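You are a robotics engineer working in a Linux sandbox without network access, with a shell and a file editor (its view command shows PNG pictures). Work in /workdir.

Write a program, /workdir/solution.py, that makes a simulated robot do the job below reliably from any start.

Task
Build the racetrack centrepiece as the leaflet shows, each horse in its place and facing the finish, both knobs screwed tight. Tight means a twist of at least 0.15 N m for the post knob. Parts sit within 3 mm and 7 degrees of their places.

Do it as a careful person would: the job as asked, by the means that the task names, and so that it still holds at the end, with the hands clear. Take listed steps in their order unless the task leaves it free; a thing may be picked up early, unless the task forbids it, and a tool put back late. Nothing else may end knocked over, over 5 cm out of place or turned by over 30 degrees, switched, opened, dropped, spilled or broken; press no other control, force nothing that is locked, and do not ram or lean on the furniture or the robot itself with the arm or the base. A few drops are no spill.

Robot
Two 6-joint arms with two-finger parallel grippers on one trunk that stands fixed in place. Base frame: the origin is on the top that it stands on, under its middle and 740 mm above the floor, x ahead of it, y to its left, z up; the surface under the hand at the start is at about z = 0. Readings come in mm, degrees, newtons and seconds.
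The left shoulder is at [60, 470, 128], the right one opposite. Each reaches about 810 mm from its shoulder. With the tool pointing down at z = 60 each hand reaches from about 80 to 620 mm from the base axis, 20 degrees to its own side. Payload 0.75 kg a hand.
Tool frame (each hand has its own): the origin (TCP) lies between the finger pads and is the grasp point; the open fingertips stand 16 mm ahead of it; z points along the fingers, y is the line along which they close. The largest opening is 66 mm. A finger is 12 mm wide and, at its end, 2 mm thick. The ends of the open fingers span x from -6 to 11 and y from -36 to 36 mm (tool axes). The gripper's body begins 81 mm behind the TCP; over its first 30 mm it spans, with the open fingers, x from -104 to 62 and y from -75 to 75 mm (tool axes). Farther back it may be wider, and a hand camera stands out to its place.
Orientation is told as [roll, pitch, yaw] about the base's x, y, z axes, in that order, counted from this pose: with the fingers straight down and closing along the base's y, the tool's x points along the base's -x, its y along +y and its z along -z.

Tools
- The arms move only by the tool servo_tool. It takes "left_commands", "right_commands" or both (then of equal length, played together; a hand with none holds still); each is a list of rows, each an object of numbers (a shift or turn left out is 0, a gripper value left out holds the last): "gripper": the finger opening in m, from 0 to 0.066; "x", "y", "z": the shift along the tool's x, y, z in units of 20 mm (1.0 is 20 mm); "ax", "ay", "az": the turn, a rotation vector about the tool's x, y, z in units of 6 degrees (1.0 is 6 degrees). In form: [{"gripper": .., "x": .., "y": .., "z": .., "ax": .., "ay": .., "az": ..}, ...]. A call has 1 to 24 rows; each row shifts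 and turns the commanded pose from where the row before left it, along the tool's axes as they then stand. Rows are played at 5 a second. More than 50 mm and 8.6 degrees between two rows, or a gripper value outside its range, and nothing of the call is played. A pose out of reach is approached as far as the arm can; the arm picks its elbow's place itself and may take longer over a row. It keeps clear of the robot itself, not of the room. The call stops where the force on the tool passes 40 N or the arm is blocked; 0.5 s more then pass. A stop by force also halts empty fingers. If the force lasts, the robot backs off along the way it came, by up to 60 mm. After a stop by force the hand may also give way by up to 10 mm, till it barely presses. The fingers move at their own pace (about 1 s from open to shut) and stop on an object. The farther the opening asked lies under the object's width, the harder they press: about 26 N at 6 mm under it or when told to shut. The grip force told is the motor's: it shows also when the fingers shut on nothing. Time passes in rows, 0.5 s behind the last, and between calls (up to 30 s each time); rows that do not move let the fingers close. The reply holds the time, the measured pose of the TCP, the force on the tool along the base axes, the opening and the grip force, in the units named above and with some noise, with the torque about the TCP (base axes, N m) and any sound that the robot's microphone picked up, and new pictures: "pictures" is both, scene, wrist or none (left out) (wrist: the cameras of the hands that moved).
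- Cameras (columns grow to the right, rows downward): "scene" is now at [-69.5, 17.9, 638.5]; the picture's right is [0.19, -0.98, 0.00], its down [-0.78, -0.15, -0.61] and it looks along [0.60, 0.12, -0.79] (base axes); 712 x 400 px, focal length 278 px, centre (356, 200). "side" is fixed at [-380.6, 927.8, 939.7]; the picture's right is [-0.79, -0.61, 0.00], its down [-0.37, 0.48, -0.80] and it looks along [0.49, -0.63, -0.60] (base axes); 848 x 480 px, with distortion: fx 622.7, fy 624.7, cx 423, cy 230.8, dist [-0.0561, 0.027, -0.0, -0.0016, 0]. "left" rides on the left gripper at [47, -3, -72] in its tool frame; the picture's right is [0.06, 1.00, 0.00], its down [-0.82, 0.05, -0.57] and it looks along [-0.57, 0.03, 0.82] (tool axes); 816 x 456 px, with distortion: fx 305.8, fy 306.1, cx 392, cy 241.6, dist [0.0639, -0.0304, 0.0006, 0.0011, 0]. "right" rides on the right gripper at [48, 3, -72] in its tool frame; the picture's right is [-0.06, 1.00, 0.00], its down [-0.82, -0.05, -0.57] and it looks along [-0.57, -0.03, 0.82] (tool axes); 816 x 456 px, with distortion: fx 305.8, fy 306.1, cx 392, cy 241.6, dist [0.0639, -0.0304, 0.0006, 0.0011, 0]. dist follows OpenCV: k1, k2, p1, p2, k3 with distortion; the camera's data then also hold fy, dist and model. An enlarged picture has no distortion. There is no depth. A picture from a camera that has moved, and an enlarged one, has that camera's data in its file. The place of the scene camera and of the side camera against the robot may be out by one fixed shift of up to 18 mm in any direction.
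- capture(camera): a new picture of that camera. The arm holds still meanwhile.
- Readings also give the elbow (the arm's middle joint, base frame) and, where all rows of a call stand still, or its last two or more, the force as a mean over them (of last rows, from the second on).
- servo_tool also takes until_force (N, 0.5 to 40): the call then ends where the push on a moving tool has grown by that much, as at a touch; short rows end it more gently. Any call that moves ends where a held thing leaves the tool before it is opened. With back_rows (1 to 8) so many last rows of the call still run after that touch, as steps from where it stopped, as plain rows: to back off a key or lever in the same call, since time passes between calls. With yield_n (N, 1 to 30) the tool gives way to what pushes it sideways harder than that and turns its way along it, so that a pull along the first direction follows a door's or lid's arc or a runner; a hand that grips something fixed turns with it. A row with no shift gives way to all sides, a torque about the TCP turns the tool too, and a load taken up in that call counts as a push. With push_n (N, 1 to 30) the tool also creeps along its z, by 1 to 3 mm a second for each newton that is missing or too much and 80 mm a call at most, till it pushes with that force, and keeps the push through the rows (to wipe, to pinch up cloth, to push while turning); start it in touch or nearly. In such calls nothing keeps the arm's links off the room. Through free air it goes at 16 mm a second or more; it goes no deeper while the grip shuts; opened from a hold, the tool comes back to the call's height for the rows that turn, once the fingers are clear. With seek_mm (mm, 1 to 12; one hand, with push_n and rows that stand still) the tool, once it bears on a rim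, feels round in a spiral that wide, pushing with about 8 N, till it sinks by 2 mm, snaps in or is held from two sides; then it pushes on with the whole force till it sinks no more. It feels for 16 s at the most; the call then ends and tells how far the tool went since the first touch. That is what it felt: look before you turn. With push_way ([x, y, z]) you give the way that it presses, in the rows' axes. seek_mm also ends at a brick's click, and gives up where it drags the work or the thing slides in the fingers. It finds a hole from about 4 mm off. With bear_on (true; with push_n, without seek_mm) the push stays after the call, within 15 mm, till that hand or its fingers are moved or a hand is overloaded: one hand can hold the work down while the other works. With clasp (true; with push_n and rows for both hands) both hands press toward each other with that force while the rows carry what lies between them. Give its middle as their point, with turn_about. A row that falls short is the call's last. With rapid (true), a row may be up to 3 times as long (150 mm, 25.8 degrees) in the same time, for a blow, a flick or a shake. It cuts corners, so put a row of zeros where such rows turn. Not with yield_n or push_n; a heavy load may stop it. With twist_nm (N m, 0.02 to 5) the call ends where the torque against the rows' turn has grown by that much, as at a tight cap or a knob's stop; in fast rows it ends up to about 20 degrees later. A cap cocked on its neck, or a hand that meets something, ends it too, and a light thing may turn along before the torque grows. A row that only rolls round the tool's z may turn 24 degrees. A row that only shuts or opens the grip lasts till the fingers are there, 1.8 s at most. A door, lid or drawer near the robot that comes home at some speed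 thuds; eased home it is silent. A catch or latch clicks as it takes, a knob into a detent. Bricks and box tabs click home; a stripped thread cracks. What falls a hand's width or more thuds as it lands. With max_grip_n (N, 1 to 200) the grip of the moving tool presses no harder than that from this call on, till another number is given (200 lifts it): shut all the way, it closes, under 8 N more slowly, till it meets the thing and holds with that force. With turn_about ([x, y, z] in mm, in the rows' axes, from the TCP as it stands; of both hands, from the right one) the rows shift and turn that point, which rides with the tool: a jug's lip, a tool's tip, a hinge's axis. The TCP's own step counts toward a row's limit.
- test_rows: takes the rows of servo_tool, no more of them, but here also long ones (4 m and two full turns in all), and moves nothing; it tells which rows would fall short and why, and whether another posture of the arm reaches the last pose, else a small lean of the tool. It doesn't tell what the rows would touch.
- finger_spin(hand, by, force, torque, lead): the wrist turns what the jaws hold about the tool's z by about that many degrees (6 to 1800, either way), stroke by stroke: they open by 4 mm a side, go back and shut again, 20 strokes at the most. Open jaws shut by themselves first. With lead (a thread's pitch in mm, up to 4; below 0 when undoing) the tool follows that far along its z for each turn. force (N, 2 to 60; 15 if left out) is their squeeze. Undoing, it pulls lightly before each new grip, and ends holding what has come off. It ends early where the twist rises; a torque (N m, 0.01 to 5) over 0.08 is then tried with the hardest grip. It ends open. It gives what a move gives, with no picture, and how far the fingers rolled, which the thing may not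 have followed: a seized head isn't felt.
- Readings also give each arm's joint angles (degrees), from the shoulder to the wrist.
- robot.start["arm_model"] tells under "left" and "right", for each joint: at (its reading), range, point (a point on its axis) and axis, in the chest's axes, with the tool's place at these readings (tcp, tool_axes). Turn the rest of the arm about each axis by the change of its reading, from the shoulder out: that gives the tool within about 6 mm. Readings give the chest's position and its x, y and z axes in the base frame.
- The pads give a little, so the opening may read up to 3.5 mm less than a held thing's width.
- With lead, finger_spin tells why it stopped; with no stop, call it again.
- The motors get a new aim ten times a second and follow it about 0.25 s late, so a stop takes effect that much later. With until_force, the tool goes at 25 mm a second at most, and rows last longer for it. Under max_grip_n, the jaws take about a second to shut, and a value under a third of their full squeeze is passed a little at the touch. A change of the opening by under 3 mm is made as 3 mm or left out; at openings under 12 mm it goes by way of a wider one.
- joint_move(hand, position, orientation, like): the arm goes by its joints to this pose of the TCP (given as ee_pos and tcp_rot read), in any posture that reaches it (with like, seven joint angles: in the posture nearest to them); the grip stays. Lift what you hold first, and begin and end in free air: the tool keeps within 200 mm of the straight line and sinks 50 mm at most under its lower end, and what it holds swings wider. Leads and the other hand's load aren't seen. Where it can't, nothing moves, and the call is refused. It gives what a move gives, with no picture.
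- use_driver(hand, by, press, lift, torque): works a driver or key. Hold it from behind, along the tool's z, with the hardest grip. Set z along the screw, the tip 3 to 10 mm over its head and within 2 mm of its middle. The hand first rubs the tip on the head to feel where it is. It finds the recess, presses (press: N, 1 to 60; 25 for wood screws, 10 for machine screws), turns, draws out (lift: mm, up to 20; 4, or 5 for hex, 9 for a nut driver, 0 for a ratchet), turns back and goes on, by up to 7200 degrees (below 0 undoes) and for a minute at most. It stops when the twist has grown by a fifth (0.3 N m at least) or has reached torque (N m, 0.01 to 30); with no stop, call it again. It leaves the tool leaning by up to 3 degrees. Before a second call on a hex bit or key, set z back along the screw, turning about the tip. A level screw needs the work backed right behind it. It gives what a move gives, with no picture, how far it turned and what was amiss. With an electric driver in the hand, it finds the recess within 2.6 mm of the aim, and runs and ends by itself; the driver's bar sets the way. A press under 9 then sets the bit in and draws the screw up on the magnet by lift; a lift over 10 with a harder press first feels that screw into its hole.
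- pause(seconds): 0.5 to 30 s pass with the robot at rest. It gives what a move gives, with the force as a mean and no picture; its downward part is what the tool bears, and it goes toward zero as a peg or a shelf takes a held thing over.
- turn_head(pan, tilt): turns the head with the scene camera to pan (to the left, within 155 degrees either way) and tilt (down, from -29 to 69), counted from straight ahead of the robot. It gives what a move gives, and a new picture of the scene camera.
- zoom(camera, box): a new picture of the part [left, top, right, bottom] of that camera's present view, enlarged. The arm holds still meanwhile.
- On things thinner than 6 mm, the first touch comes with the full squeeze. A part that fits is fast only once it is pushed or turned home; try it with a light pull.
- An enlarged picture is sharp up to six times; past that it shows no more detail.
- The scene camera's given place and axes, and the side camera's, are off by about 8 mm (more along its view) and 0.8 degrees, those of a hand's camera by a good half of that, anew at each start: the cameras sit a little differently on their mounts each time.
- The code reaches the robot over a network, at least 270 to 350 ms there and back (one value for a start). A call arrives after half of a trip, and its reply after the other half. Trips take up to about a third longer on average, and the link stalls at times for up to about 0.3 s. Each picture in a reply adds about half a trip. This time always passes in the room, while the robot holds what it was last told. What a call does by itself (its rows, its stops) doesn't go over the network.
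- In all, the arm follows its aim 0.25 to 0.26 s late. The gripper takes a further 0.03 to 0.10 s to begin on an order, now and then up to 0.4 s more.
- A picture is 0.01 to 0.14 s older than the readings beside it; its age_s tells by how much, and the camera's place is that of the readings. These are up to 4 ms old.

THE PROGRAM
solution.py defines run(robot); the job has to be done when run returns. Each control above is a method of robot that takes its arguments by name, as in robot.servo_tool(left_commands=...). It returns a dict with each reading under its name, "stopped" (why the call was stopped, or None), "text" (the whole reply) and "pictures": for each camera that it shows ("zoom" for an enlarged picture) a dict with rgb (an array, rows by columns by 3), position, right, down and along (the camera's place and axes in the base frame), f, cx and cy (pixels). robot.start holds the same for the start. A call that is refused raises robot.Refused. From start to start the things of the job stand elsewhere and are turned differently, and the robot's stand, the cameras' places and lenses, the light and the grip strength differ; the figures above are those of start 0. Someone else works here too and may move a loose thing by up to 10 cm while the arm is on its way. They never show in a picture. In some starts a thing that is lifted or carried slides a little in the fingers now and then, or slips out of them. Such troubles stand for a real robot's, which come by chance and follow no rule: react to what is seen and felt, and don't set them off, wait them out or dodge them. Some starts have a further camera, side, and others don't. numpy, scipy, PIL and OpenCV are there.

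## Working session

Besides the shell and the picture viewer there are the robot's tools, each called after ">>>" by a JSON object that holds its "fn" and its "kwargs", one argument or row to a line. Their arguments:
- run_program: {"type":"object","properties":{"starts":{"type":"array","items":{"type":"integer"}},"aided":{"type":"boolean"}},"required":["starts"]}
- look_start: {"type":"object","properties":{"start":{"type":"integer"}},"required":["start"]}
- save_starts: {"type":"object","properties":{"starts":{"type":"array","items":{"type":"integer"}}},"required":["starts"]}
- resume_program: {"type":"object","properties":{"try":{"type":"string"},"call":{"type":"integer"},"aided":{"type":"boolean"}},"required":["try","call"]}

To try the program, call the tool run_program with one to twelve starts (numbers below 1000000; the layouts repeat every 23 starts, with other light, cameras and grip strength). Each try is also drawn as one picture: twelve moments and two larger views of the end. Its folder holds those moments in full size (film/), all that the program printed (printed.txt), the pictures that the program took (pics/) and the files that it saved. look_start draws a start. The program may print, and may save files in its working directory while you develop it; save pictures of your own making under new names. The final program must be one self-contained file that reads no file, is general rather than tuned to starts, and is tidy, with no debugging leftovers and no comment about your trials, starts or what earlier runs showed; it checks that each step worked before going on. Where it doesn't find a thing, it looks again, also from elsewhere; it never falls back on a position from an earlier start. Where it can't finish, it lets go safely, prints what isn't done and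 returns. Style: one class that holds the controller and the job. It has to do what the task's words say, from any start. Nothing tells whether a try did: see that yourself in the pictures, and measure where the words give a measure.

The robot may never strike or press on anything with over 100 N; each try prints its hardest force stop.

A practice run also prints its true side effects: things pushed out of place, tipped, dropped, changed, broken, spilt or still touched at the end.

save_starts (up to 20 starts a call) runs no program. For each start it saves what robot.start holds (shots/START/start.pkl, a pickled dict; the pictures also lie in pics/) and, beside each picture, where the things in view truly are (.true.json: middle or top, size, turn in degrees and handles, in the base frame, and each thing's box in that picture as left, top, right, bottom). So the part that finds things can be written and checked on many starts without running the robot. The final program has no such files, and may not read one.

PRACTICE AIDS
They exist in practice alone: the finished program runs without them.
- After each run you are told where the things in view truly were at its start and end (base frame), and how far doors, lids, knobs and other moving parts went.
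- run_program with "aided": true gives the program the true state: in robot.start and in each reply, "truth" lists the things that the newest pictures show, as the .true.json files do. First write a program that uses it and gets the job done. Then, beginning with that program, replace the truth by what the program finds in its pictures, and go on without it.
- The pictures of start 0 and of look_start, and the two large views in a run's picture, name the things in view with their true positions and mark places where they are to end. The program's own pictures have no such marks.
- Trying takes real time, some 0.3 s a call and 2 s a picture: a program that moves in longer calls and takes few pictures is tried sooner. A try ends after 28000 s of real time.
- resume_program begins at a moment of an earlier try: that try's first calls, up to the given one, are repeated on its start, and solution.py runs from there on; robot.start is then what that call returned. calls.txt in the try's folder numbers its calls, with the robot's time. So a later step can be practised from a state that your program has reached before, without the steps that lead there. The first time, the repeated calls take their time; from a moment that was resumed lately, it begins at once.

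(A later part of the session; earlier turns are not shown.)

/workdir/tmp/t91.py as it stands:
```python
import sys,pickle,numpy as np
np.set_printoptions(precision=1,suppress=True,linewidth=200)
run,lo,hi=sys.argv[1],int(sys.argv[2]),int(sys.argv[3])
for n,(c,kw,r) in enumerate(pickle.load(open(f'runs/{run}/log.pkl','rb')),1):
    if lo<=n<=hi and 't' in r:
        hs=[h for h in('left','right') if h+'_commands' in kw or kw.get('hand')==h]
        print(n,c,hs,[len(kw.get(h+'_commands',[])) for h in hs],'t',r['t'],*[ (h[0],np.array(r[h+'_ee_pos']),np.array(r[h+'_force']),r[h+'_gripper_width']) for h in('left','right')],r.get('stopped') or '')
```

```bash
cd /workdir && sed -n '500,604p;681,702p;734,755p;797,818p;850,900p' runs/038_start2003/log.txt | cut -c1-170
```

```text
  settle [-0.55  0.61 -2.04] 0.84
  settle [-0.55  0.48 -2.02] 0.74
  dip [-0.6   0.1   7.99] [2.5, -5.2, 1.3]
  error 0.83 [(84, 0.85), (57, 0.8), (15, 0.67)] [-1.09  0.52 -0.4  -0.01 -0.05 -0.01]
  error 0.70 [(76, 0.82), (6, 0.94), (156, 0.57)] [ 0.28 -0.23  0.82  0.08  0.01 -0.17]
  error 0.65 [(118, 0.57), (19, 0.69), (150, 0.8), (37, 0.29)] [-0.66 -0.84 -0.88 -0.1  -0.05 -0.03]
  held 0.66 [(182, 0.63), (32, 0.57), (156, 0.79)] [ 0.11  0.03 -0.16 -0.16 -0.32 -0.2 ]
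  [508] OFF miss 0.72 height 7.96 [-0.16  0.62  7.93  0.18  0.24  0.28]
  push [-0.08 -1.28 -0.35] [0.6, -2.4, 8.8]
  error 0.80 [(81, 0.84), (59, 0.8), (20, 0.59)] [-1.07  0.45 -0.72 -0.03 -0.12  0.09]
  error 0.69 [(68, 0.85), (151, 0.54)] [ 0.28 -0.22  0.55 -0.01  0.   -0.09]
  error 0.70 [(101, 0.58), (149, 0.83), (17, 0.18)] [-0.54 -0.32 -0.02 -0.03 -0.03  0.06]
  held 0.72 [(176, 0.65), (36, 0.69), (150, 0.86)] [-0.26 -0.16  0.05  0.16  0.68  0.36]
  [512] OFF miss 0.73 height 0.09 [-0.73  0.26  0.05 -0.08 -0.33 -0.45]
  error 0.76 [(101, 0.76), (59, 0.73), (33, 0.74)] [-1.58  0.28 -0.46 -0.   -0.26  0.26]
  error 0.73 [(80, 0.83), (124, 0.61)] [ 0.35 -0.2   0.59 -0.02  0.   -0.08]
  error 0.65 [(136, 0.61), (149, 0.8), (141, 0.58)] [-0.71 -0.47 -1.33  0.02  0.01 -0.13]
  put 0.70 [(192, 0.68), (137, 0.72), (194, 0.74)] [-0.12  0.13 -0.34  0.11 -0.12 -1.21]
CHECKPOINT s14 call 517 t 853.2
[517] PICK banner right slant 0 width 18 skew 0 cost 0.1 at [ 578.48 -347.49   -2.76] t 853.2
  look banner 0.93 0.70 [-0.63  3.01 -0.97  0.    0.   -0.09]
  settle [-0.14  0.67 -0.25] 0.68
  grip 17.2 of 18
  held 0.96 [(159, 0.96)] [-1.62  0.32  0.27 -0.07 -0.41  0.12]
[526] MOVE right cost 0.1 goal t 872.3
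  board 0.76 [0.03 0.17 0.   0.   0.   0.04]
  error 0.85 [(116, 0.85)] [ 0.02  0.04  0.08  0.    0.   -0.04]
  error 0.76 [(180, 0.66), (117, 0.82), (191, 0.75), (150, 0.88)] [ 0.14  0.41 -0.24  0.39 -0.   -0.05]
  error 0.71 [(114, 0.71), (85, 0.73), (298, 0.63), (308, 0.77)] [ 2.15  1.45 -2.39 -0.1  -0.03  0.16]
  held 0.84 [(159, 0.82), (118, 0.71), (240, 0.94)] [ 0.58  0.14 -1.42 -0.12  0.25  0.21]
  [532] OFF miss 1.37 height 47.79 [-1.28  0.47 47.29 -0.02  0.34  0.02]
  settle [0.04 0.3  0.32] 0.50
  dip [-0.24 -0.13 32.08] [1.6, 3.4, 1.0]
  error 0.86 [(116, 0.86)] [ 0.31  0.19 -0.03 -0.01 -0.   -0.03]
  error 0.76 [(172, 0.64), (117, 0.83), (170, 0.76), (120, 0.92)] [ 0.12  0.38 -0.19  0.42 -0.04 -0.08]
  error 0.72 [(113, 0.71), (85, 0.75), (269, 0.62), (279, 0.78)] [ 2.    1.45 -1.73 -0.18 -0.07  0.15]
  held 0.84 [(158, 0.82), (117, 0.67), (240, 0.95)] [-0.31  0.15  0.09 -0.24  0.07  0.12]
  [537] OFF miss 0.38 height 32.30 [-0.26 -0.04 32.1   0.27  0.13 -0.17]
  settle [ 0.03 -0.67 -0.39] 0.76
  settle [-1.25 -0.1  -1.81] 1.25
  settle [ 0.27  0.1  -0.81] 0.39
  dip [-0.16 -0.76 20.46] [0.9, 1.3, 2.3]
  error 0.88 [(115, 0.88)] [ 0.04  0.17  0.01 -0.   -0.    0.03]
  error 0.75 [(148, 0.66), (117, 0.82), (159, 0.73), (96, 0.92)] [ 0.19  0.37  0.13  0.26 -0.01 -0.06]
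  error 0.71 [(113, 0.71), (89, 0.75), (242, 0.57), (248, 0.79)] [ 1.92  1.55 -1.72 -0.16 -0.04  0.14]
  held 0.83 [(159, 0.77), (116, 0.71), (239, 0.95)] [ 0.13  0.   -0.19 -0.18 -0.1  -0.06]
  [544] OFF miss 1.04 height 20.87 [-0.04 -0.7  20.62  0.    0.17 -0.22]
  push [0.27 0.39 0.22] [0.7, 0.6, 10.7]
  error 0.87 [(114, 0.88), (23, 0.83)] [ 0.38  0.73 -0.24 -0.11 -0.03  0.11]
  error 0.74 [(142, 0.67), (117, 0.82), (152, 0.73), (45, 0.85)] [-0.39  0.08  0.57  0.02  0.35 -0.14]
  error 0.67 [(120, 0.7), (102, 0.73), (209, 0.52), (219, 0.76)] [ 2.19  1.53 -2.29 -0.18 -0.09  0.01]
  held 0.90 [(151, 0.9), (115, 0.78), (230, 0.96)] [-0.   -0.25  0.63  0.3   0.08 -0.15]
  [548] OFF miss 0.50 height -0.04 [-0.1  -0.48 -0.17 -0.11 -0.08 -0.01]
  error 0.79 [(57, 0.74), (112, 0.87), (23, 0.63)] [ 0.02  0.02  0.3   0.07 -0.11 -0.01]
  error 0.73 [(154, 0.58), (117, 0.82), (151, 0.74), (97, 0.93)] [ 0.04  0.34 -0.22  0.35 -0.01 -0.04]
  error 0.69 [(120, 0.73), (104, 0.73), (208, 0.53), (219, 0.76)] [ 1.93  1.7  -1.88 -0.1  -0.07  0.13]
  put 0.83 [(178, 0.87), (173, 0.65), (228, 0.94)] [-0.13 -0.5  -0.01  0.46  0.07 -0.02]
CHECKPOINT s15 call 553 t 908.2
[554] PICK knob left slant 12 width 16 skew 0 cost 9.6 at [471.3  352.23  13.91] t 908.2
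  look knob 0.87 1.00 [-0.07  5.12  0.15  4.89  0.    0.26]
  search 0.87 [-0.  5. -0.  5. -0.  0.] []
  settle [-0.9  -0.04 -0.49] 0.90
  grip 14.9 of 16
  held 0.91 [(85, 0.91)] [ 0.44 -0.32  0.24 -0.18 -5.25 -0.24]
[563] MOVE left cost 9.8 handover t 929.0
  held 0.81 [(86, 0.82)] [-0.01 -0.07 -0.   -0.15 -0.48 -0.19]
  taker 0.90 [(107, 0.9)] [ 3.78  0.61 -1.4  -0.3   0.41 -0.03]
  settle [-0.53  0.72 -2.42] 0.89
  grip 23.1 of 25
  held 0.97 [(72, 0.97)] [-0.62  0.26  1.31  0.08 -0.45 -0.  ]
[576] MOVE right cost 4.2 [120.  60.   0.] t 955.7
  board 0.89 [ 0.13  0.01  0.    0.    0.   -0.02]
  held 0.87 [(72, 0.88)] [-0.41  0.04  0.9   0.14  0.26  0.01]
  put 0.87 [(108, 0.87)] [ 0.46 -1.31 -2.59  0.11  0.32  0.03]
[631] PICK knob right slant 0 width 25 skew 0 cost 0.1 at [120.  60.   0.] t 969.3
  look knob 0.83 1.00 [ 0.4  -1.03 -1.18  0.    0.    0.  ]
  search 0.87 [ 0. -1. -2.  0.  0.  0.] []
  settle [-0.74 -0.59 -1.  ] 0.94
  grip 22.8 of 25
  held 0.80 [(90, 0.8)] [-0.18  0.24 -1.72 -0.27 -0.79 -0.  ]
[638] MOVE right cost 0.6 goal t 999.0
  board 0.62 [-0.24 -0.07  0.    0.    0.    0.02]
  error 0.81 [(206, 0.87)] [-0.95  6.58  0.27  0.25  0.01  0.29]
  error 0.87 [(179, 0.87)] [-0.17  0.65  0.29  0.13  0.65 -0.55]
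  error 0.98 [(384, 0.98)] [2.03 3.37 0.06 0.28 0.12 0.12]
  held 0.71 [(76, 0.84), (50, 0.27), (82, 0.86)] [-0.17 -0.26 -0.02  0.68  1.33 -0.05]
  stud 0.86 [(32, 0.81), (34, 0.92)] [ 0.28 -0.05  0.  ]
  [644] OFF miss 7.14 height 20.19 [ 7.02  0.6  20.22  0.71 -1.87 -0.3 ]
  settle [-0.09 -0.56 -0.06] 0.56
  settle [-0.16  0.88 -1.32] 0.89
  settle [-1.09 -1.05 -1.45] 1.51
  settle [ 1.04 -0.49  0.19] 1.15
  dip [-0.11  0.63  6.72] [2.0, 1.6, 9.5]
  error 0.79 [(205, 0.84)] [-1.24  6.61  0.26  0.26 -0.02  0.48]
  error 0.85 [(161, 0.84)] [-0.23  0.72  0.3   0.17  0.71 -0.64]
  error 0.98 [(372, 0.98)] [1.99 3.26 0.05 0.25 0.11 0.1 ]
  held 0.65 [(61, 0.81), (51, 0.2), (78, 0.86)] [ 0.23  0.07 -0.28  0.74  4.48 -0.02]
  stud 0.89 [(16, 0.9)] [0.16 0.04 0.  ]
  [652] OFF miss 1.21 height 6.98 [ 1.08  0.49  6.99  1.   -4.26 -0.1 ]
  catch 216 [ 0.64 -0.53  0.53] [-4.9, -3.8, 0.4]
  error 0.70 [(88, 0.72)] [-3.04 -0.19 -0.49 -0.52 -0.12 -0.  ]
  error 0.84 [(167, 0.83)] [-0.7   1.26  0.2   0.09  0.45 -0.74]
  error 0.98 [(371, 0.98)] [1.28 3.38 0.04 0.22 0.11 0.05]
  put 0.12 [(106, 0.23), (86, 0.1), (121, 0.06)] [-0.74 -0.81  1.13  0.15 -0.06  0.08]
[659] TROUBLE the knob does not sit
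[752] MOVE right cost 0.3 goal t 1211.1
  board 0.62 [-0.13 -0.14  0.    0.    0.   -0.02]
  error 0.81 [(204, 0.88)] [-1.47  7.16  0.28  0.28 -0.14  0.55]
  error 0.89 [(186, 0.88)] [-0.79  1.15  0.21  0.03  0.44 -0.78]
  error 0.98 [(383, 0.98)] [1.22 2.82 0.09 0.3  0.11 0.03]
  held 0.70 [(68, 0.85), (50, 0.23), (80, 0.87)] [ 0.17 -0.23 -0.51  1.04  0.77 -0.03]
  stud 0.86 [(32, 0.82), (34, 0.91)] [ 0.25 -0.57  0.  ]
  [758] OFF miss 6.88 height 19.97 [-1.16  6.7  20.    1.23  0.83 -0.23]
  settle [-0.04 -0.26 -0.17] 0.27
  dip [0.35 2.6  5.97] [4.5, 5.0, 11.7]
  error 0.80 [(209, 0.84)] [-1.46  6.54  0.21  0.28 -0.14  0.62]
  error 0.87 [(164, 0.85)] [-0.54  1.2   0.21  0.14  0.57 -0.77]
  error 0.98 [(371, 0.98)] [1.13 2.89 0.07 0.26 0.11 0.04]
  held 0.64 [(61, 0.82), (51, 0.24), (79, 0.8)] [ 0.06  0.14 -0.51 -1.14  6.02  0.01]
  stud 0.92 [(12, 0.92)] [ 0.19 -0.05  0.  ]
  [763] OFF miss 0.69 height 6.63 [-0.14 -0.71  6.63  5.52 -1.02  0.01]
  catch 216 [-0.96  0.69  1.31] [-5.8, -5.8, 1.9]
  error 0.69 [(120, 0.7)] [-0.61 -0.13 -0.52 -0.49 -0.23  0.  ]
  error 0.86 [(184, 0.84)] [-0.93  0.93  0.34  0.01  0.35 -0.72]
  error 0.98 [(372, 0.98)] [1.37 2.85 0.04 0.21 0.09 0.05]
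  put 0.12 [(108, 0.22), (84, 0.08), (123, 0.08)] [-1.12  0.96 -1.87  0.    0.29 -0.05]
[770] TROUBLE the knob does not sit
[810] MOVE right cost 0.2 goal t 1324.3
  board 0.78 [ 0.   -0.04  0.    0.    0.   -0.01]
  error 0.81 [(205, 0.88)] [-1.4   7.06  0.27  0.28 -0.12  0.49]
  error 0.88 [(193, 0.88)] [-1.03  0.98  0.36 -0.02  0.36 -0.74]
  error 0.98 [(386, 0.98)] [1.35 3.04 0.02 0.18 0.11 0.12]
  held 0.70 [(72, 0.84), (56, 0.23), (81, 0.87)] [-0.41 -0.18  0.68  0.65  1.39 -0.06]
  stud 0.86 [(32, 0.81), (34, 0.93)] [-0.03 -0.79  0.  ]
  [817] OFF miss 6.62 height 18.86 [ 1.1   6.44 18.89  1.92 -0.18 -0.48]
  settle [-0.09 -0.14 -0.1 ] 0.16
  dip [ 1.27 -0.68  7.52] [6.2, 5.6, 4.8]
  error 0.79 [(207, 0.85)] [-1.21  7.47  0.29  0.31 -0.12  0.45]
  error 0.86 [(187, 0.85)] [-1.03  0.8   0.35  0.06  0.46 -0.73]
  error 0.98 [(374, 0.98)] [1.54 3.13 0.03 0.2  0.11 0.13]
  held 0.66 [(65, 0.82), (54, 0.23), (81, 0.85)] [-0.03  0.07  0.12  0.35  1.58 -0.03]
  stud 0.80 [(8, 0.73), (18, 0.82)] [-0.07  0.07  0.  ]
  [822] OFF miss 2.77 height 7.38 [-0.36  2.71  7.39  1.66  0.23 -0.08]
  catch 216 [ 0.52 -0.13  0.4 ] [-4.2, -3.5, 1.8]
  error 0.65 [(113, 0.66)] [-1.08  0.48 -0.59 -0.57 -0.22  0.19]
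  error 0.84 [(183, 0.82)] [-1.4   1.    0.35 -0.08  0.1  -0.89]
  error 0.98 [(373, 0.98)] [ 1.16  2.79 -0.42  0.18  0.1   0.05]
  put 0.11 [(108, 0.14), (97, 0.11), (123, 0.09)] [-0.63 -0.8  -1.41  0.16  0.16  0.03]
[829] TROUBLE the knob does not sit
[889] MOVE right cost 0.6 goal t 1490.0
  board 0.63 [-0.18 -0.25  0.    0.    0.   -0.04]
  error 0.80 [(204, 0.88)] [-1.04  7.51  0.3   0.29 -0.19  0.81]
  error 0.87 [(193, 0.86)] [-1.31  0.89  0.35 -0.12  0.13 -0.99]
  error 0.98 [(385, 0.98)] [ 1.72  2.35  0.07  0.25  0.1  -0.04]
  held 0.70 [(70, 0.85), (49, 0.28), (75, 0.84)] [-0.04 -0.28  0.07  1.21  0.81  0.06]
  stud 0.84 [(32, 0.77), (34, 0.91)] [-0.03 -0.9   0.  ]
  [895] OFF miss 7.51 height 19.20 [ 5.75 -4.7  19.24 -0.28 -1.35 -0.69]
  settle [-0.32  0.2  -0.2 ] 0.38
  dip [0.47 0.62 7.43] [4.9, 5.7, 9.4]
  error 0.79 [(210, 0.84)] [-0.75  7.57  0.29  0.3  -0.11  0.92]
  error 0.83 [(181, 0.81)] [-1.48  0.66  0.17 -0.04  0.23 -1.  ]
  error 0.98 [(374, 0.98)] [ 2.14  2.26  0.09  0.28  0.11 -0.09]
  held 0.68 [(67, 0.82), (50, 0.24), (82, 0.87)] [0.04 0.12 0.1  0.29 2.11 0.04]
  stud 0.94 [(16, 0.93)] [ 0.01 -0.06  0.  ]
  [900] OFF miss 0.97 height 7.38 [ 0.73 -0.59  7.39 -0.94 -1.74 -0.1 ]
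  catch 216 [-0.09 -0.05 -2.32] [-4.7, -4.5, -3.2]
  error 0.53 [(119, 0.56)] [-0.32  0.09 -0.55 -0.53 -0.19  0.3 ]
  error 0.72 [(184, 0.76)] [-1.26  0.78  0.31 -0.09  0.16 -0.93]
  error 0.94 [(373, 0.96)] [2.13 2.56 0.04 0.21 0.13 0.03]
  put 0.23 [(112, 0.33), (85, 0.17), (122, 0.15)] [ 0.01 -2.02 -1.56 -0.92  0.97 -0.04]
[907] TROUBLE the knob does not sit
[945] MOVE right cost 0.6 goal t 1599.7
  board 0.75 [-0. -0.  0.  0.  0. -0.]
  error 0.81 [(206, 0.89)] [-1.41  7.41  0.42  0.26  0.05  0.72]
  error 0.87 [(196, 0.86)] [-1.35  1.09  0.18 -0.08  0.19 -0.92]
  error 0.98 [(382, 0.98)] [0.96 2.41 0.09 0.28 0.11 0.  ]
  held 0.70 [(82, 0.24), (70, 0.93), (100, 0.91)] [-6.94 -0.13 -1.31 -0.04  0.92  0.02]
  stud 0.75 [(7, 0.02), (32, 0.78), (34, 0.91)] [-0.46 -1.01  0.  ]
  [951] OFF miss 1.51 height 20.57 [ 1.24  0.8  20.57 -0.9  -0.97 -0.75]
  settle [-0.14  0.26 -0.44] 0.30
  dip [ 0.39 -0.11  6.4 ] [6.5, 5.6, 2.5]
  error 0.55 [(223, 0.53)] [-1.13  1.14  0.03  0.05 -0.13  0.72]
  error 0.79 [(186, 0.78)] [-1.85  0.83  0.44  0.04  0.43 -0.99]
  error 0.98 [(370, 0.98)] [ 1.11  2.21  0.03  0.15  0.07 -0.02]
  held 0.90 [(78, 0.88), (64, 0.92), (91, 0.89)] [ 6.82  0.12  1.07 -0.02 -0.13  0.05]
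  stud 0.81 [(14, 0.79)] [-0.06 -0.16  0.  ]
  [956] OFF miss 1.46 height 5.73 [ 1.08 -0.97  5.73  0.19 -0.02  0.2 ]
  catch 216 [ 1.8   1.52 -0.84] [5.5, 4.1, 13.8]
  error 0.66 [(83, 0.69)] [-3.43 -0.35 -0.48 -0.59 -0.07  0.05]
  error 0.86 [(170, 0.84)] [-0.77  1.02  0.36  0.08  0.47 -0.69]
  error 0.98 [(371, 0.98)] [0.94 2.51 0.09 0.28 0.11 0.05]
  put 0.72 [(114, 0.32), (90, 0.92), (123, 0.91)] [ 1.13 -0.44 -0.89  0.34  0.36 -0.3 ]
[963] TIGHTEN right 0.0 150.0 480.0 t 1625.1
  knob 0.84 [ 0.64 -0.7  -0.14]
  settle [ 0.25  0.11 -0.27] 0.28
  wind 330 [ 0.01  0.03  0.02  0.04  0.    0.02  0.06 -0.03] [-0.68  0.49 23.41] 22.8
  knob 0.79 [ 0.78 -0.75 -0.36]
  settle [-0.79 -0.12 -0.63] 0.80
  wind 330 [ 0.    0.04  0.04  0.    0.03  0.07 -0.02  0.06] [-0.46  0.29 30.45] 23.4
  knob 0.84 [ 1.22 -0.1  -0.18]
  settle [ 0.22  0.07 -1.34] 0.23
  wind 330 [0.06 0.05 0.09 0.05 0.05 0.03 0.06 0.05] [-0.3   0.8  24.81] 23.1
  knob 0.79 [ 0.8  -0.6  -0.31]
  settle [-0.26 -0.03 -1.22] 0.27
  wind 330 [0.03 0.   0.   0.03 0.05 0.03 0.05 0.06] [-0.19  0.12 29.99] 23.4
  knob 0.83 [ 0.83 -0.69 -0.23]
  settle [ 0.46 -0.42 -0.27] 0.63
  wind 330 [ 0.02  0.05  0.02  0.05 -0.   -0.01  0.04  0.03] [-1.38  0.36 25.54] 23.1
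  knob 0.77 [ 0.75 -0.69 -0.35]
  settle [-0.38 -0.06 -1.03] 0.38
  wind 323 [ 0.02  0.04 -0.01  0.07  0.02  0.09  0.28  0.26] [-0.37  0.88 29.32] 23.4
  turned 1973.0 True
  error 0.56 [(101, 0.56)] [-2.1   0.3  -0.53 -0.52 -0.04  0.52]
  error 0.86 [(193, 0.85)] [-1.39  0.74  0.21  0.04  0.36 -1.03]
  error 0.98 [(375, 0.98)] [ 1.98  2.8  -0.45  0.22  0.07 -0.12]
  put 0.72 [(100, 0.37), (56, 0.92), (97, 0.89)] [ 1.43  0.26 -0.03  0.19  0.65  0.15]
  settle [-1.38  1.38 -0.59] 1.94
  settle [-0.54 -1.27 -0.82] 1.38
  press 8 5 [-0.34  0.88  1.3 ] [-1.5, 0.1, 20.8]
CHECKPOINT s16 call 1111 t 1826.3
[1111] TROUBLE no knob can be taken
  board 0.75 [-0.06  0.19  0.    0.    0.    0.02]
```

```bash
cd /workdir && cat tmp/t15.py; cat tmp/ov.py; python3 tmp/t91.py 038_start2003 636 660; ls runs/038_start2003/v | awk -F_ '$1>=636 && $1<=660' | tr '\n' ' '
```

```text
import sys,glob; sys.path.insert(0,'tmp')
from ov import *
ims=[]
for a in sys.argv[1:]:
    run,n=a.split(':'); f=glob.glob(f'runs/{run}/v/{int(n):04d}_*.pkl')[0]
    b,v=loadv(f); H,W=v.rgb.shape[:2]
    it=[(MOUTHS,b.board)]+[(a.held.part.kind.shape,b.tool(h)@a.held.in_hand,(0,255,255),1) for h,a in b.arm.items() if a.held]
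    it+=[(p.kind.shape,p.pose,(255,0,255),1) for p in b.parts if p.pose is not None and not any(a.held and a.held.part is p for a in b.arm.values()) and carry(inv(v.pose),p.pose[:3,3])[2]>30]
    ims.append(draw(v,it,b.screens(v),box=np.array([0,0,W,H]),size=(660,370),count=200))
mont(ims,'tmp/a.png',min(3,len(ims)))
import sys; sys.path.insert(0,'tmp'); sys.path.insert(0,'.')
from sv import *
def draw(view,items,screens=(),box=None,scale=1,gain=1,pad=14,count=320,size=None):
    """items: (shape,pose[,colour]); crop round the first item unless box given"""
    if box is None:
        px=project(view,carry(items[0][1],items[0][0].corners)); lo=px.min(0)-pad; hi=px.max(0)+pad
        H,W=view.rgb.shape[:2]; box=np.r_[np.clip(lo,0,(W-8,H-8)),np.clip(hi,8,(W,H))].astype(int)
    if size: scale=min(size[0]/(box[2]-box[0]),size[1]/(box[3]-box[1]))
    im=view.rgb[box[1]:box[3],box[0]:box[2],::-1]
    if gain!=1: im=(255*np.clip(im/255*gain,0,1)**0.8).astype(np.uint8)
    im=cv2.resize(im,None,fx=scale,fy=scale,interpolation=cv2.INTER_CUBIC)
    for it in items:
        o=outline(it[0],it[1],view,screens if len(it)<4 else (),count)
        for p in (project(view,o.points)-box[:2]+.5)*scale-.5: cv2.circle(im,(int(round(p[0])),int(round(p[1]))),0 if scale<2.5 else 1,it[2] if len(it)>2 else (255,255,0),-1)
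    return im
NAMES={'track fence':'fence','finish post':'post','finish banner':'banner','rose bush':'bush','podium':'podium','gold trophy':'trophy','post knob':'knob'}
def kname(t): return NAMES.get(t['name'],t['name'].replace('race',''))
def tpose(t):
    k=KINDS[kname(t)]
    return frame(turn(2,t['yaw'])@turn(1,t['tilt']),t['centre'])@shift(*-k.shape.middle)
class FakeRobot:
    def __init__(s,n): s.start=pickle.load(open(f'shots/{n}/start.pkl','rb'))
def offline(s):
    b=Builder(FakeRobot(s%23)); st=pickle.load(open(f'runs/007_start{s}/state_cal.pkl','rb')); b.__dict__.update(st)
    log=pickle.load(open(f'runs/007_start{s}/log.pkl','rb'))
    for c,kw,r in log: b.reading.update(r)
    b.parts=Builder(FakeRobot(0)).parts; b.trays=[]; b.bench=b.board.copy(); b.leaflet=b.board@shift(-160,175,-18)
    d=pickle.load(open(f'runs/007_start{s}/v_survey.pkl','rb')); over=d['view']
    H,W=over.rgb.shape[:2]; xs=np.round(np.linspace(0,W,4)).astype(int); ys=np.round(np.linspace(0,H,4)).astype(int)
    for k,t in enumerate(d['tiles']):
        j,i=divmod(k,3); g=over.rgb[ys[j]:ys[j+1],xs[i]:xs[i+1]].mean((0,1))/t.rgb.mean((0,1)); t.rgb=(t.rgb*g).clip(0,255).astype(np.uint8)
    v=stitch(over,d['tiles']); v.mask=1.0
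    return b,v
def loadv(f,s=0):
    v,st=pickle.load(open(f,'rb')); v.rgb=np.ascontiguousarray(cv2.imdecode(v.rgb,1)[:,:,::-1])
    v.mask=1.0; b=Builder(FakeRobot(0)); b.__dict__.update(st)
    for p in b.parts: p.kind=KINDS[p.name]
    for a in b.arm.values():
        if a.held: a.held.part=b.parts[a.held.part]
    return b,v
def moves(run):
    """(call no, hand, control, kw, aim, motors, reading) for each move"""
    b=Builder(FakeRobot(0)); out=[]
    for n,(c,kw,r) in enumerate(pickle.load(open(f'{run}/log.pkl','rb')),1):
        b.reading.update(r)
        for h in HANDS:
            if c in('servo_tool','joint_move') and (h+'_commands' in kw or kw.get('hand')==h): out.append((n,h,c,kw,r['aim'][h],b.read_joints(h),r))
    return out
636 servo_tool ['right'] [1] t 997.5 ('l', array([320.3, 470.5, 277.9]), array([-2.4,  0.9, -3.3]), 66.0) ('r', array([113.9,  58. ,  30.1]), array([-0.5, -3.3,  5.3]), 22.8) 
637 servo_tool ['right'] [3] t 999.0 ('l', array([320.3, 470.5, 277.9]), array([-0.9,  0.4, -2.5]), 66.0) ('r', array([114.7,  57.9,  42.6]), array([ 0.1,  0.4, -3.8]), 24.1) 
640 servo_tool ['right'] [15] t 1004.5 ('l', array([320.3, 470.5, 277.9]), array([-1.3, -0.4, -2.2]), 66.0) ('r', array([ 409.8, -139.7,  182.1]), array([6.5, 6.4, 1.6]), 22.8) 
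641 joint_move ['right'] [0] t 1005.6 ('l', array([320.3, 470.5, 277.9]), array([-2.1,  0.1, -1.9]), 66.0) ('r', array([ 409.9, -139.6,  181.7]), array([7.2, 6.8, 2.6]), 22.8) 
645 joint_move ['right'] [0] t 1009.5 ('l', array([320.3, 470.5, 277.9]), array([-1.9,  0.7, -3.2]), 66.0) ('r', array([ 409.4, -133.8,  173.7]), array([1.1, 1.7, 2.3]), 22.8) 
646 joint_move ['right'] [0] t 1010.6 ('l', array([320.3, 470.5, 277.9]), array([-2.6, -0.9, -2.2]), 66.0) ('r', array([ 409.5, -132.5,  172.6]), array([1.8, 2.2, 0.6]), 22.8) 
647 joint_move ['right'] [0] t 1011.7 ('l', array([320.3, 470.5, 277.9]), array([-1.3, -0.2, -2.4]), 66.0) ('r', array([ 408.6, -134.2,  172.4]), array([-0.4, -0.3, -2.7]), 22.8) 
648 joint_move ['right'] [0] t 1012.8 ('l', array([320.3, 470.5, 277.9]), array([-1.6, -0.6, -2.5]), 66.0) ('r', array([ 410.4, -133.8,  173.9]), array([ 2.4,  2.8, -1.6]), 22.8) 
649 servo_tool ['right'] [6] t 1014.9 ('l', array([320.3, 470.5, 277.9]), array([-0.5,  0.1, -3.6]), 66.0) ('r', array([ 409.3, -132.8,  169. ]), array([2. , 1.6, 9.5]), 22.4) 
653 servo_tool ['right'] [24] t 1023.5 ('l', array([320.3, 470.3, 278.1]), array([-2. , -0.6, -2.6]), 66.0) ('r', array([ 408.6, -133. ,  169.2]), array([-4.9, -5.2, -0.2]), 22.4) 
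654 servo_tool ['right'] [6] t 1025.6 ('l', array([320.3, 470.3, 278.1]), array([-1.5, -0.2, -3.2]), 66.0) ('r', array([ 410.1, -134.2,  169.2]), array([-4.9, -3.8,  0.4]), 22.4) 
655 servo_tool ['right'] [1] t 1027.1 ('l', array([320.3, 470.3, 278.1]), array([-1.6,  0.1, -2.3]), 66.0) ('r', array([ 410.1, -134.3,  167.8]), array([-4.4, -4.2, -2.6]), 44.6) 
656 servo_tool ['right'] [4] t 1028.8 ('l', array([320.3, 470.3, 278.1]), array([-2.1, -0.1, -3.2]), 66.0) ('r', array([ 409.6, -134.7,  194.2]), array([-6.5, -6. , -3.6]), 44.6) 
660 servo_tool ['right'] [24] t 1036.5 ('l', array([320.4, 470.3, 278.1]), array([-2.4, -0.2, -1.5]), 66.0) ('r', array([ 363.1, -424.6,  281.4]), array([4.9, 0.6, 2.5]), 65.7) 
0638_right.pkl 0639_zscene.pkl 0642_right.pkl 0643_zscene.pkl 0644_zleft.pkl 0650_right.pkl 0651_zscene.pkl 0652_zleft.pkl 0657_right.pkl 0658_zscene.pkl 0659_zleft.pkl 
```

```bash
cd /workdir && rm -f tmp/a.png; python3 tmp/t15.py 038_start2003:642 038_start2003:643 038_start2003:644 038_start2003:650 038_start2003:651 038_start2003:652; cat src/03_vision.py
```

```text
# ---------------------------------------------------------------- laying shapes over pictures

# Hue (middle, spread), saturation (least, most) and value (least, most).
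PAINTS = {
    "red": ((0, 18), (0.35, 2), (0.08, 2)), "blue": ((222, 24), (0.3, 2), (0.1, 2)),
    "purple": ((285, 36), (0.24, 2), (0.08, 2)), "yellow": ((46, 11), (0.62, 2), (0.25, 2)),
    "leaves": ((105, 50), (0.25, 2), (0.06, 0.62)), "black": ((0, 200), (-1, 0.5), (-1, 0.41)),
    "white": ((0, 200), (-1, 0.36), (0.3, 2)), "gold": ((40, 14), (0.45, 2), (0.08, 2)),
    "grass": ((110, 35), (0.3, 2), (0.15, 2)), "wood": ((30, 14), (0.32, 0.75), (0.2, 2)),
    "tray": ((0, 200), (0.29, 2), (0.1, 2)), "dark": ((0, 200), (-1, 2), (-1, 0.3)), "glossy": ((0, 200), (-1, 2), (-1, 2)),
    "roses": ((65, 85), (0.25, 2), (0.06, 0.7)), "stone": ((0, 200), (-1, 0.48), (0.12, 2)),
    "bore": ((0, 200), (-1, 2), (-1, 0.5))}
SCATTER = np.r_[np.zeros((1, 6)), np.random.default_rng(0).normal(size=(239, 6))]


def enters(shape, pose, origin, targets, margin=0.0):
    """Where each ray from the origin first meets a shape, as a share of the way to its target; inf for a miss."""
    planes = shape.planes @ inv(pose)
    height = planes[:, :3] @ origin + planes[:, 3] - margin
    slope = (targets - origin) @ planes[:, :3].T
    with np.errstate(divide="ignore", invalid="ignore"):
        share = -height / slope
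    first = np.maximum.reduceat(np.where(slope < 0, share, 0), shape.starts, 1)
    last = np.minimum.reduceat(np.where(slope >= 0, share, np.inf), shape.starts, 1)
    return np.where((first > 0) & (first < last), first, np.inf).min(1)


def in_sight(origin, points, screens):
    """Which points none of the (shape, pose, margin) screens hides."""
    free = np.ones(len(points), bool)
    if len(points):
        rays = unit(points - origin)
        for shape, pose, margin in screens:
            centre = carry(pose, shape.middle) - origin
            near = free & (norm(centre - rays * np.maximum(rays @ centre, 0)[:, None], axis=1) < shape.radius + margin)
            if near.any():
                free[near] = enters(shape, pose, origin, points[near], margin) > 1
    return free


def outline(shape, pose, view, screens=(), count=320):
    """Points on what the view shows of a shape's outline, with their outward directions."""
    camera = view.pose[:3, 3]
    facing = shape.sides @ np.r_[carry(inv(pose), camera), 1] > 0
    sharp = shape.sharp & (norm(pose[:3, 3] - camera) < 120)
    rim = np.flatnonzero(facing.any(1) & (sharp | ~facing.all(1)))
    ends = carry(pose, shape.edges[rim])
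    along = ends[:, 1] - ends[:, 0]
    lengths = norm(np.cross(along, unit(ends[:, 0] - camera)), axis=1)
    reach, spacing = np.cumsum(lengths), max(lengths.sum() / count, 0.8)
    marks = np.arange(spacing / 2, reach.max(initial=0), spacing)
    edge = np.searchsorted(reach, marks)
    points = ends[edge, 1] - along[edge] * ((reach[edge] - marks) / lengths[edge])[:, None]
    outward = unit(np.cross(along[edge], points - camera))
    outward *= np.sign(np.sum(outward * (shape.sides[rim[edge], :, :3].sum(1) @ pose[:3, :3].T), 1))[:, None]
    keep = enters(shape, pose, camera, points + 0.4 * outward) >= np.where(
        sharp[rim[edge]], 1 - 1.2 / norm(points - camera, axis=1), np.inf)
    whole = max(keep.sum(), 1)
    keep &= in_picture(view, project(view, points), 4) & (unit(points - camera) @ view.pose[:3, 2] > 0.55)
    keep[keep] = in_sight(camera, points[keep], screens)
    return Record(points=points[keep], outward=outward[keep], along=unit(along[edge][keep]),
                  paints=shape.paints[rim[edge]][keep], share=keep.sum() / whole)


def paint_match(rgb, paint):
    """From 0 to 1, how well colours agree with a paint."""
    hue, saturation, value = np.moveaxis(cv2.cvtColor(rgb.astype(np.float32) / 255, cv2.COLOR_RGB2HSV), -1, 0)
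    (middle, spread), *ranges = PAINTS[paint]
    match = np.clip((spread - np.abs((hue - middle + 180) % 360 - 180)) / 8 + 0.5, 0, 1)
    for level, (low, high) in zip((saturation, value), ranges):
        match *= np.clip(np.minimum(level - low, high - level) / 0.1 + 0.5, 0, 1)
    return match


def edge_lines(view, shape, pose, screens, reach, count, grain):
    """Looks across a shape's outline in a view; gives the edges met, in mm outwards, and how much each counts."""
    rim = outline(shape, pose, view, screens, count)
    if len(rim.points) < 6:
        return None
    pixels = project(view, rim.points)
    along = unit(project(view, rim.points + 0.1 * rim.along) - pixels)
    across = along[:, ::-1] * (1, -1)
    scale = np.sum((project(view, rim.points + 0.1 * rim.outward) - pixels) * across, 1) / 0.1
    across, scale = across * np.sign(scale)[:, None], np.maximum(np.abs(scale), 0.05)
    half = int(min(reach * np.median(scale), 45)) + 6
    steps = np.arange(-half, half + 1.0)
    spots = pixels[:, None] + steps[:, None] * across[:, None]
    colours = sum(sample(view.rgb, spots + side * along[:, None]).astype(np.float32) for side in (-1.2, 0, 1.2)) / 3
    colours = (colours[:, :-2] + 2 * colours[:, 1:-1] + colours[:, 2:]) / 4
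    jump = norm(colours[:, 2:] - colours[:, :-2], axis=2)
    before, here, after = jump[:, 1:-3], jump[:, 2:-2], jump[:, 3:-1]
    inner, outer = colours[:, :-6], colours[:, 6:]
    contrast = here / ((inner + outer).mean(2) / 2 + 30)
    weight = ((here > before) & (here >= after)) * contrast ** 2 / (contrast ** 2 + 0.07 ** 2)
    weight *= in_picture(view, spots[:, 4:-4], 2)
    for paint in set(rim.paints):
        weight[rim.paints == paint] *= 0.45 + 0.55 * paint_match(inner[rim.paints == paint], paint)
    place = (steps[4:-4] + 0.5 * (before - after) / np.minimum(before - 2 * here + after, -1e-6)) / scale[:, None]
    best = np.argsort(-weight, 1)[:, :6]
    rim.place, rim.weight = np.take_along_axis(place, best, 1), np.take_along_axis(weight, best, 1)
    rim.grain = np.maximum(grain, 0.8 / scale)
    return rim


def settle(slopes, place, weight, grain, prior, reach):
    """The step, in units of its doubt, that brings the outline onto the most edges.

    Points that alone tell about some way to move, such as the ends of a bar, get a louder voice."""
    count, size = slopes.shape
    firmness, ways = np.linalg.eigh(slopes.T @ slopes + np.eye(size))
    voice = np.sum((slopes @ ways) ** 2 / firmness, 1)
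    voice = 0.5 / count + 0.5 * voice / voice.sum()

    def support(steps, blur):
        gap = place - (steps @ slopes.T)[..., None]
        return weight * np.exp(-0.5 * gap ** 2 / (grain[:, None] ** 2 + blur ** 2))

    def worth(steps, blur):
        return support(steps, blur).max(-1) @ voice - 0.008 * np.sum((steps + prior) ** 2, -1)

    def descend(steps, blurs):
        for blur in blurs:
            shares = support(steps, blur)
            shares /= shares.sum(-1, keepdims=True) + 0.15
            trust = 0.15 / (grain ** 2 + blur ** 2)
            stiffness = np.einsum("kn,ni,nj->kij", shares.sum(-1) * trust, slopes, slopes) + np.eye(size)
            pull = ((shares * place).sum(-1) * trust) @ slopes - prior
            steps = np.linalg.solve(stiffness, pull[..., None])[..., 0]
        return steps[worth(steps, 0).argmax()]

    trials = SCATTER[:int(np.clip(reach * 30, 8, len(SCATTER))), :size]
    trials = trials * min(1, reach / 2.5 / np.sqrt(np.mean(np.sum(slopes ** 2, 1))))
    step = descend(trials[np.argsort(-worth(trials, reach / 7))[:4]], np.geomspace(reach / 5, 0.1, 7))
    if reach > 3:
        scans = step + ways.T[:, None] * np.linspace(-3, 3, 25)[:, None]
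        peaks = scans[np.arange(size), worth(scans, reach / 20).argmax(1)]
        step = descend(np.r_[[step], peaks], (0.7, 0.4, 0.2, 0.1))
    return step, support(step, 0.3).max(-1), voice


def fit_together(members, looks, doubt, pivot, passes=3, count=260, least_grain=0.4):
    """The motion that brings (shape, pose) members onto their outlines in (view, screens) looks.

    doubt holds six spreads, in mm and degrees, along and about the axes of the pivot frame."""
    doubt = np.asarray(doubt, float)
    free = doubt > 0
    radius = max(shape.radius for shape, _ in members)
    reach = 2.5 * np.hypot(doubt[:3].max(), np.radians(doubt[3:].max()) * radius * 0.8)
    total, found = np.zeros(6), Record(move=np.eye(4))
    for _ in range(passes):
        rims = [edge_lines(view, shape, found.move @ pose, [screen for screen in screens if screen[1] is not pose],
                           reach, count, least_grain) for view, screens in looks for shape, pose in members]
        seen = [rim for rim in rims if rim is not None]
        if not seen:
            return Record(move=np.eye(4), score=0.0, share=0.0, supports=np.zeros(len(rims)), scores=[])  #D
            return Record(move=np.eye(4), score=0.0, share=0.0, supports=np.zeros(len(rims)))
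        points, outward, place, weight, grain = (np.concatenate([getattr(rim, name) for rim in seen])
                                                 for name in ("points", "outward", "place", "weight", "grain"))
        points, outward = carry(inv(pivot), points) - total[:3], outward @ pivot[:3, :3]
        slopes = (np.c_[outward, np.radians(np.cross(points, outward))] * doubt)[:, free]
        step, support, voice = settle(slopes, place, weight, grain, total[free] / doubt[free], reach)
        total[free] += step * doubt[free]
        by_rim = np.split(support, np.cumsum([len(rim.points) if rim else 0 for rim in rims])[:-1])
        found = Record(move=pivot @ motion(total) @ inv(pivot), score=support @ voice, share=max(rim.share for rim in seen),
                       supports=np.array([votes.sum() / max(len(votes), 1) for votes in by_rim]))
        found.scores = [(len(part), round(float(part.mean()), 2)) for part in np.split(support, np.cumsum([len(rim.points) for rim in seen])[:-1])]  #D
        reach = max(reach / 2.5, 1.5)
    return found


def fit_shape(shape, pose, looks, doubt, pivot=None, **options):
    pivot = shift(*carry(pose, shape.middle)) if pivot is None else pivot
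    found = fit_together([(shape, pose)], looks, doubt, pivot, **options)
    found.pose = found.move @ pose
    return found


def stamp(image, view, corners, value):
    """Paints a convex solid's place in a view."""
    if carry(inv(view.pose), corners)[:, 2].min() > 5:
        cv2.fillConvexPoly(image, cv2.convexHull(project(view, corners).clip(-9999, 9999).astype(np.int32)), value)


def paint_map(view, paint, known, grounds=None):
    """Where a view shows a paint outside the known (shape, pose) pairs and, given grounds, unlike what lies round it."""
    rgb = cv2.GaussianBlur(view.rgb, (0, 0), 0.8)
    free, labels = np.ones(rgb.shape[:2], np.float32), np.zeros(rgb.shape[:2], np.uint8)
    for shape, pose in known:
        for solid in shape.solids:
            stamp(free, view, carry(pose, solid), 0)
    found = paint_match(rgb, paint) * view.mask * cv2.erode(free, np.ones((3, 3)))
    if grounds is not None:
        for label, corners in enumerate(grounds, 1):
            stamp(labels, view, corners, label)
        shrink = min(view.pose[2, 3] / view.focal[0] / 5, 1)
        small, bare = (cv2.resize(image, None, fx=shrink, fy=shrink, interpolation=cv2.INTER_AREA)
                       for image in (rgb, np.dstack([free * (labels == 0)] * 3)))
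        around = cv2.blur(small * bare, (41, 41)) / (cv2.blur(bare, (41, 41)) + 1e-4)
        ground = cv2.medianBlur(np.where(bare > 0.5, small, around).clip(0, 255).astype(np.uint8), 21)
        ground = cv2.resize(ground, rgb.shape[1::-1]).astype(np.float32)
        for label in np.unique(labels[labels > 0]):
            ground[labels == label] = np.median(rgb[labels == label], 0)
        unlike = norm(rgb - ground, axis=2) / (ground.mean(2) + 30)
        if paint == "white":
            tints = [np.ptp(colours, axis=2) / (colours.max(2) + 1.0) + 0.01 for colours in (rgb, ground)]
            unlike = np.maximum(unlike, (0.8 - tints[0] / tints[1]) * (labels > 0))
        found *= np.clip(unlike / np.where(labels > 0, 0.3, 0.12) - 0.7, 0, 1)
    return found


def coverage(kind, pose, view, found):
    """How much of a part a paint map shows; the shaded sides of an upright white one are taken on trust."""
    return sample(found, project(view, carry(pose, kind.core))).mean() + 0.3 * (kind.paint == "white" and pose[2, 2] > 0.99)


def changed_since(view, earlier):
    """The view, masked to where it differs from an earlier one of the same camera."""
    new, old = (cv2.GaussianBlur(rgb.astype(np.float32), (0, 0), 1.5) + 1 for rgb in (view.rgb, earlier.rgb))
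    old *= np.median((new / old)[::8, ::8], (0, 1))
    return Record(**{**vars(view), "mask": np.clip(norm(new - old, axis=2) / (old.mean(2) + 30) / 0.12 - 1, 0, 1)})


def lettering_vote(pose, view, screens):
    """Above 0 if a view shows the banner's lettering the way up that a pose has it, below 0 if the other way."""
    x = np.arange(-46, 46.1, 0.5)
    letters = np.stack(np.broadcast_arrays(x, -9, np.arange(7, 20, 2)[:, None]), -1)
    vote = 0.0
    for face in pose @ KINDS["banner"].symmetry:
        points = carry(face, letters)
        seen = in_picture(view, project(view, points[3])) & in_sight(view.pose[:3, 3], points[3], screens)
        if unit(face[:3, 3] - view.pose[:3, 3]) @ face[:3, 1] > 0.2 and seen.mean() > 0.5:
            ink = sample(view.rgb, project(view, points))[:, seen, 1].mean(0)
            for way in (1, -1):
                strokes = np.abs(x[seen, None] - way * STEMS - np.arange(-3, 3.1, 0.5)[:, None, None]).min(2) < 1.9
                vote += way * np.corrcoef(ink, strokes)[0, 1:].max()
    return vote


def peg_vote(pose, view, screens):
    """Above 0 if a view shows the podium's peg, or the lack of it, at the end that a pose has it, below 0 if not."""
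    camera = carry(inv(pose), view.pose[:3, 3]) - (0, 0, 10)
    end, beside = np.sign(camera[2]), 6 * unit(np.cross(camera, (0, 0, 1)))
    points = carry(pose, np.outer(10 + end * np.arange(13, 20), (0, 0, 1)) + beside * [[[0]], [[1]], [[-1]]])
    flat = points.reshape(-1, 3)
    if not np.all(in_picture(view, project(view, flat)) & in_sight(view.pose[:3, 3], flat, screens)):
        return 0.0
    middle, *sides = sample(view.rgb, project(view, points)).astype(float)
    warmth = np.median(((middle - sides) @ (1, 0, -1)).min(0) / (middle.mean(1) + 30))
    return -end * np.clip(warmth / 0.12 - 1, -1, 1) * unit(camera)[2] ** 2


def right_way_up(name, pose, looks):
    """The pose of a part whose outline is much the same both ways up, turned over if (view, screens) looks say so."""
    vote = {"banner": lettering_vote, "podium": peg_vote}.get(name)
    if vote and sum(vote(pose, *look) for look in looks) < -0.15:
        return pose @ frame(turn(0, 180), (0, 0, KINDS[name].shape.corners[:, 2].max()))
    return pose


def resting(kind, rest, place, floor):
    """The pose of a part that is turned by rest and lies on a floor with its middle over a place."""
    height = floor - (kind.shape.corners @ rest.T)[:, 2].min()
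    return frame(rest, np.r_[np.asarray(place)[:2] - (rest @ kind.shape.middle)[:2], height])


def placings(kind, view, found, seed, floor):
    """Poses near a point in which a part would cover the most of a paint map, each with a handicap for rare rests."""
    span = max(kind.shape.radius / 3, 6)
    shifts = np.stack(np.meshgrid(*[np.linspace(-span, span, min(int(span / 2.5), 8) * 2 + 1)] * 2, 0), -1).reshape(-1, 3)
    trials = []
    for order, rest in enumerate(kind.rests):
        plugged = floor > 0 and rest[2, 2] > 0.99
        pose = resting(kind, rest, (0, 0), floor - kind.foot * plugged)
        centre = carry(pose, kind.centre)
        place = onto_level(view, project(view, seed), centre[2])[0] * (1, 1, 0)
        sweep = 360 / len(kind.symmetry) if abs(rest[2, 2]) > 0.99 else 360
        poses = frame(turn(2, np.arange(0, sweep, min(400 / kind.shape.radius, 24))), place) @ shift(*-centre[:2]) @ pose
        cover = sample(found, project(view, carry(poses, kind.core)[:, None] + shifts[:, None])).mean(2)
        cover -= 0.001 * norm(shifts, axis=1)
        for k in np.argsort(-cover.max(1))[:15 if kind.round else 4]:
            trials.append((cover[k].max(), shift(*shifts[cover[k].argmax()]) @ poses[k], 0.1 * (order > 0)))
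    most = max(trial[0] for trial in trials)
    return [trial[1:] for trial in trials if trial[0] > max(0.3, 0.75 * most)]


def tumblings(kind, maps, point, count=600):
    """Poses of any attitude near a point in which a part covers the most of several (view, paint map) pairs."""
    chance = np.random.default_rng(0)

    def cover(poses):
        return sum(sample(found, project(view, carry(poses, kind.core[:60] - kind.centre))).mean(1) for view, found in maps)

    poses = frame(Rotation.random(count, 0).as_matrix(), chance.normal(point, 8, (count, 3)))
    covers = cover(poses)
    for size in np.geomspace(10, 1, 50):
        trials = poses @ motion(chance.normal(0, np.repeat([size, np.degrees(size / kind.shape.radius)], 3), (count, 6)))
        gains = cover(trials) - covers
        poses[gains > 0], covers = trials[gains > 0], covers + np.maximum(gains, 0)
    return poses[np.argsort(-covers)[:80]] @ shift(*-kind.centre)
```

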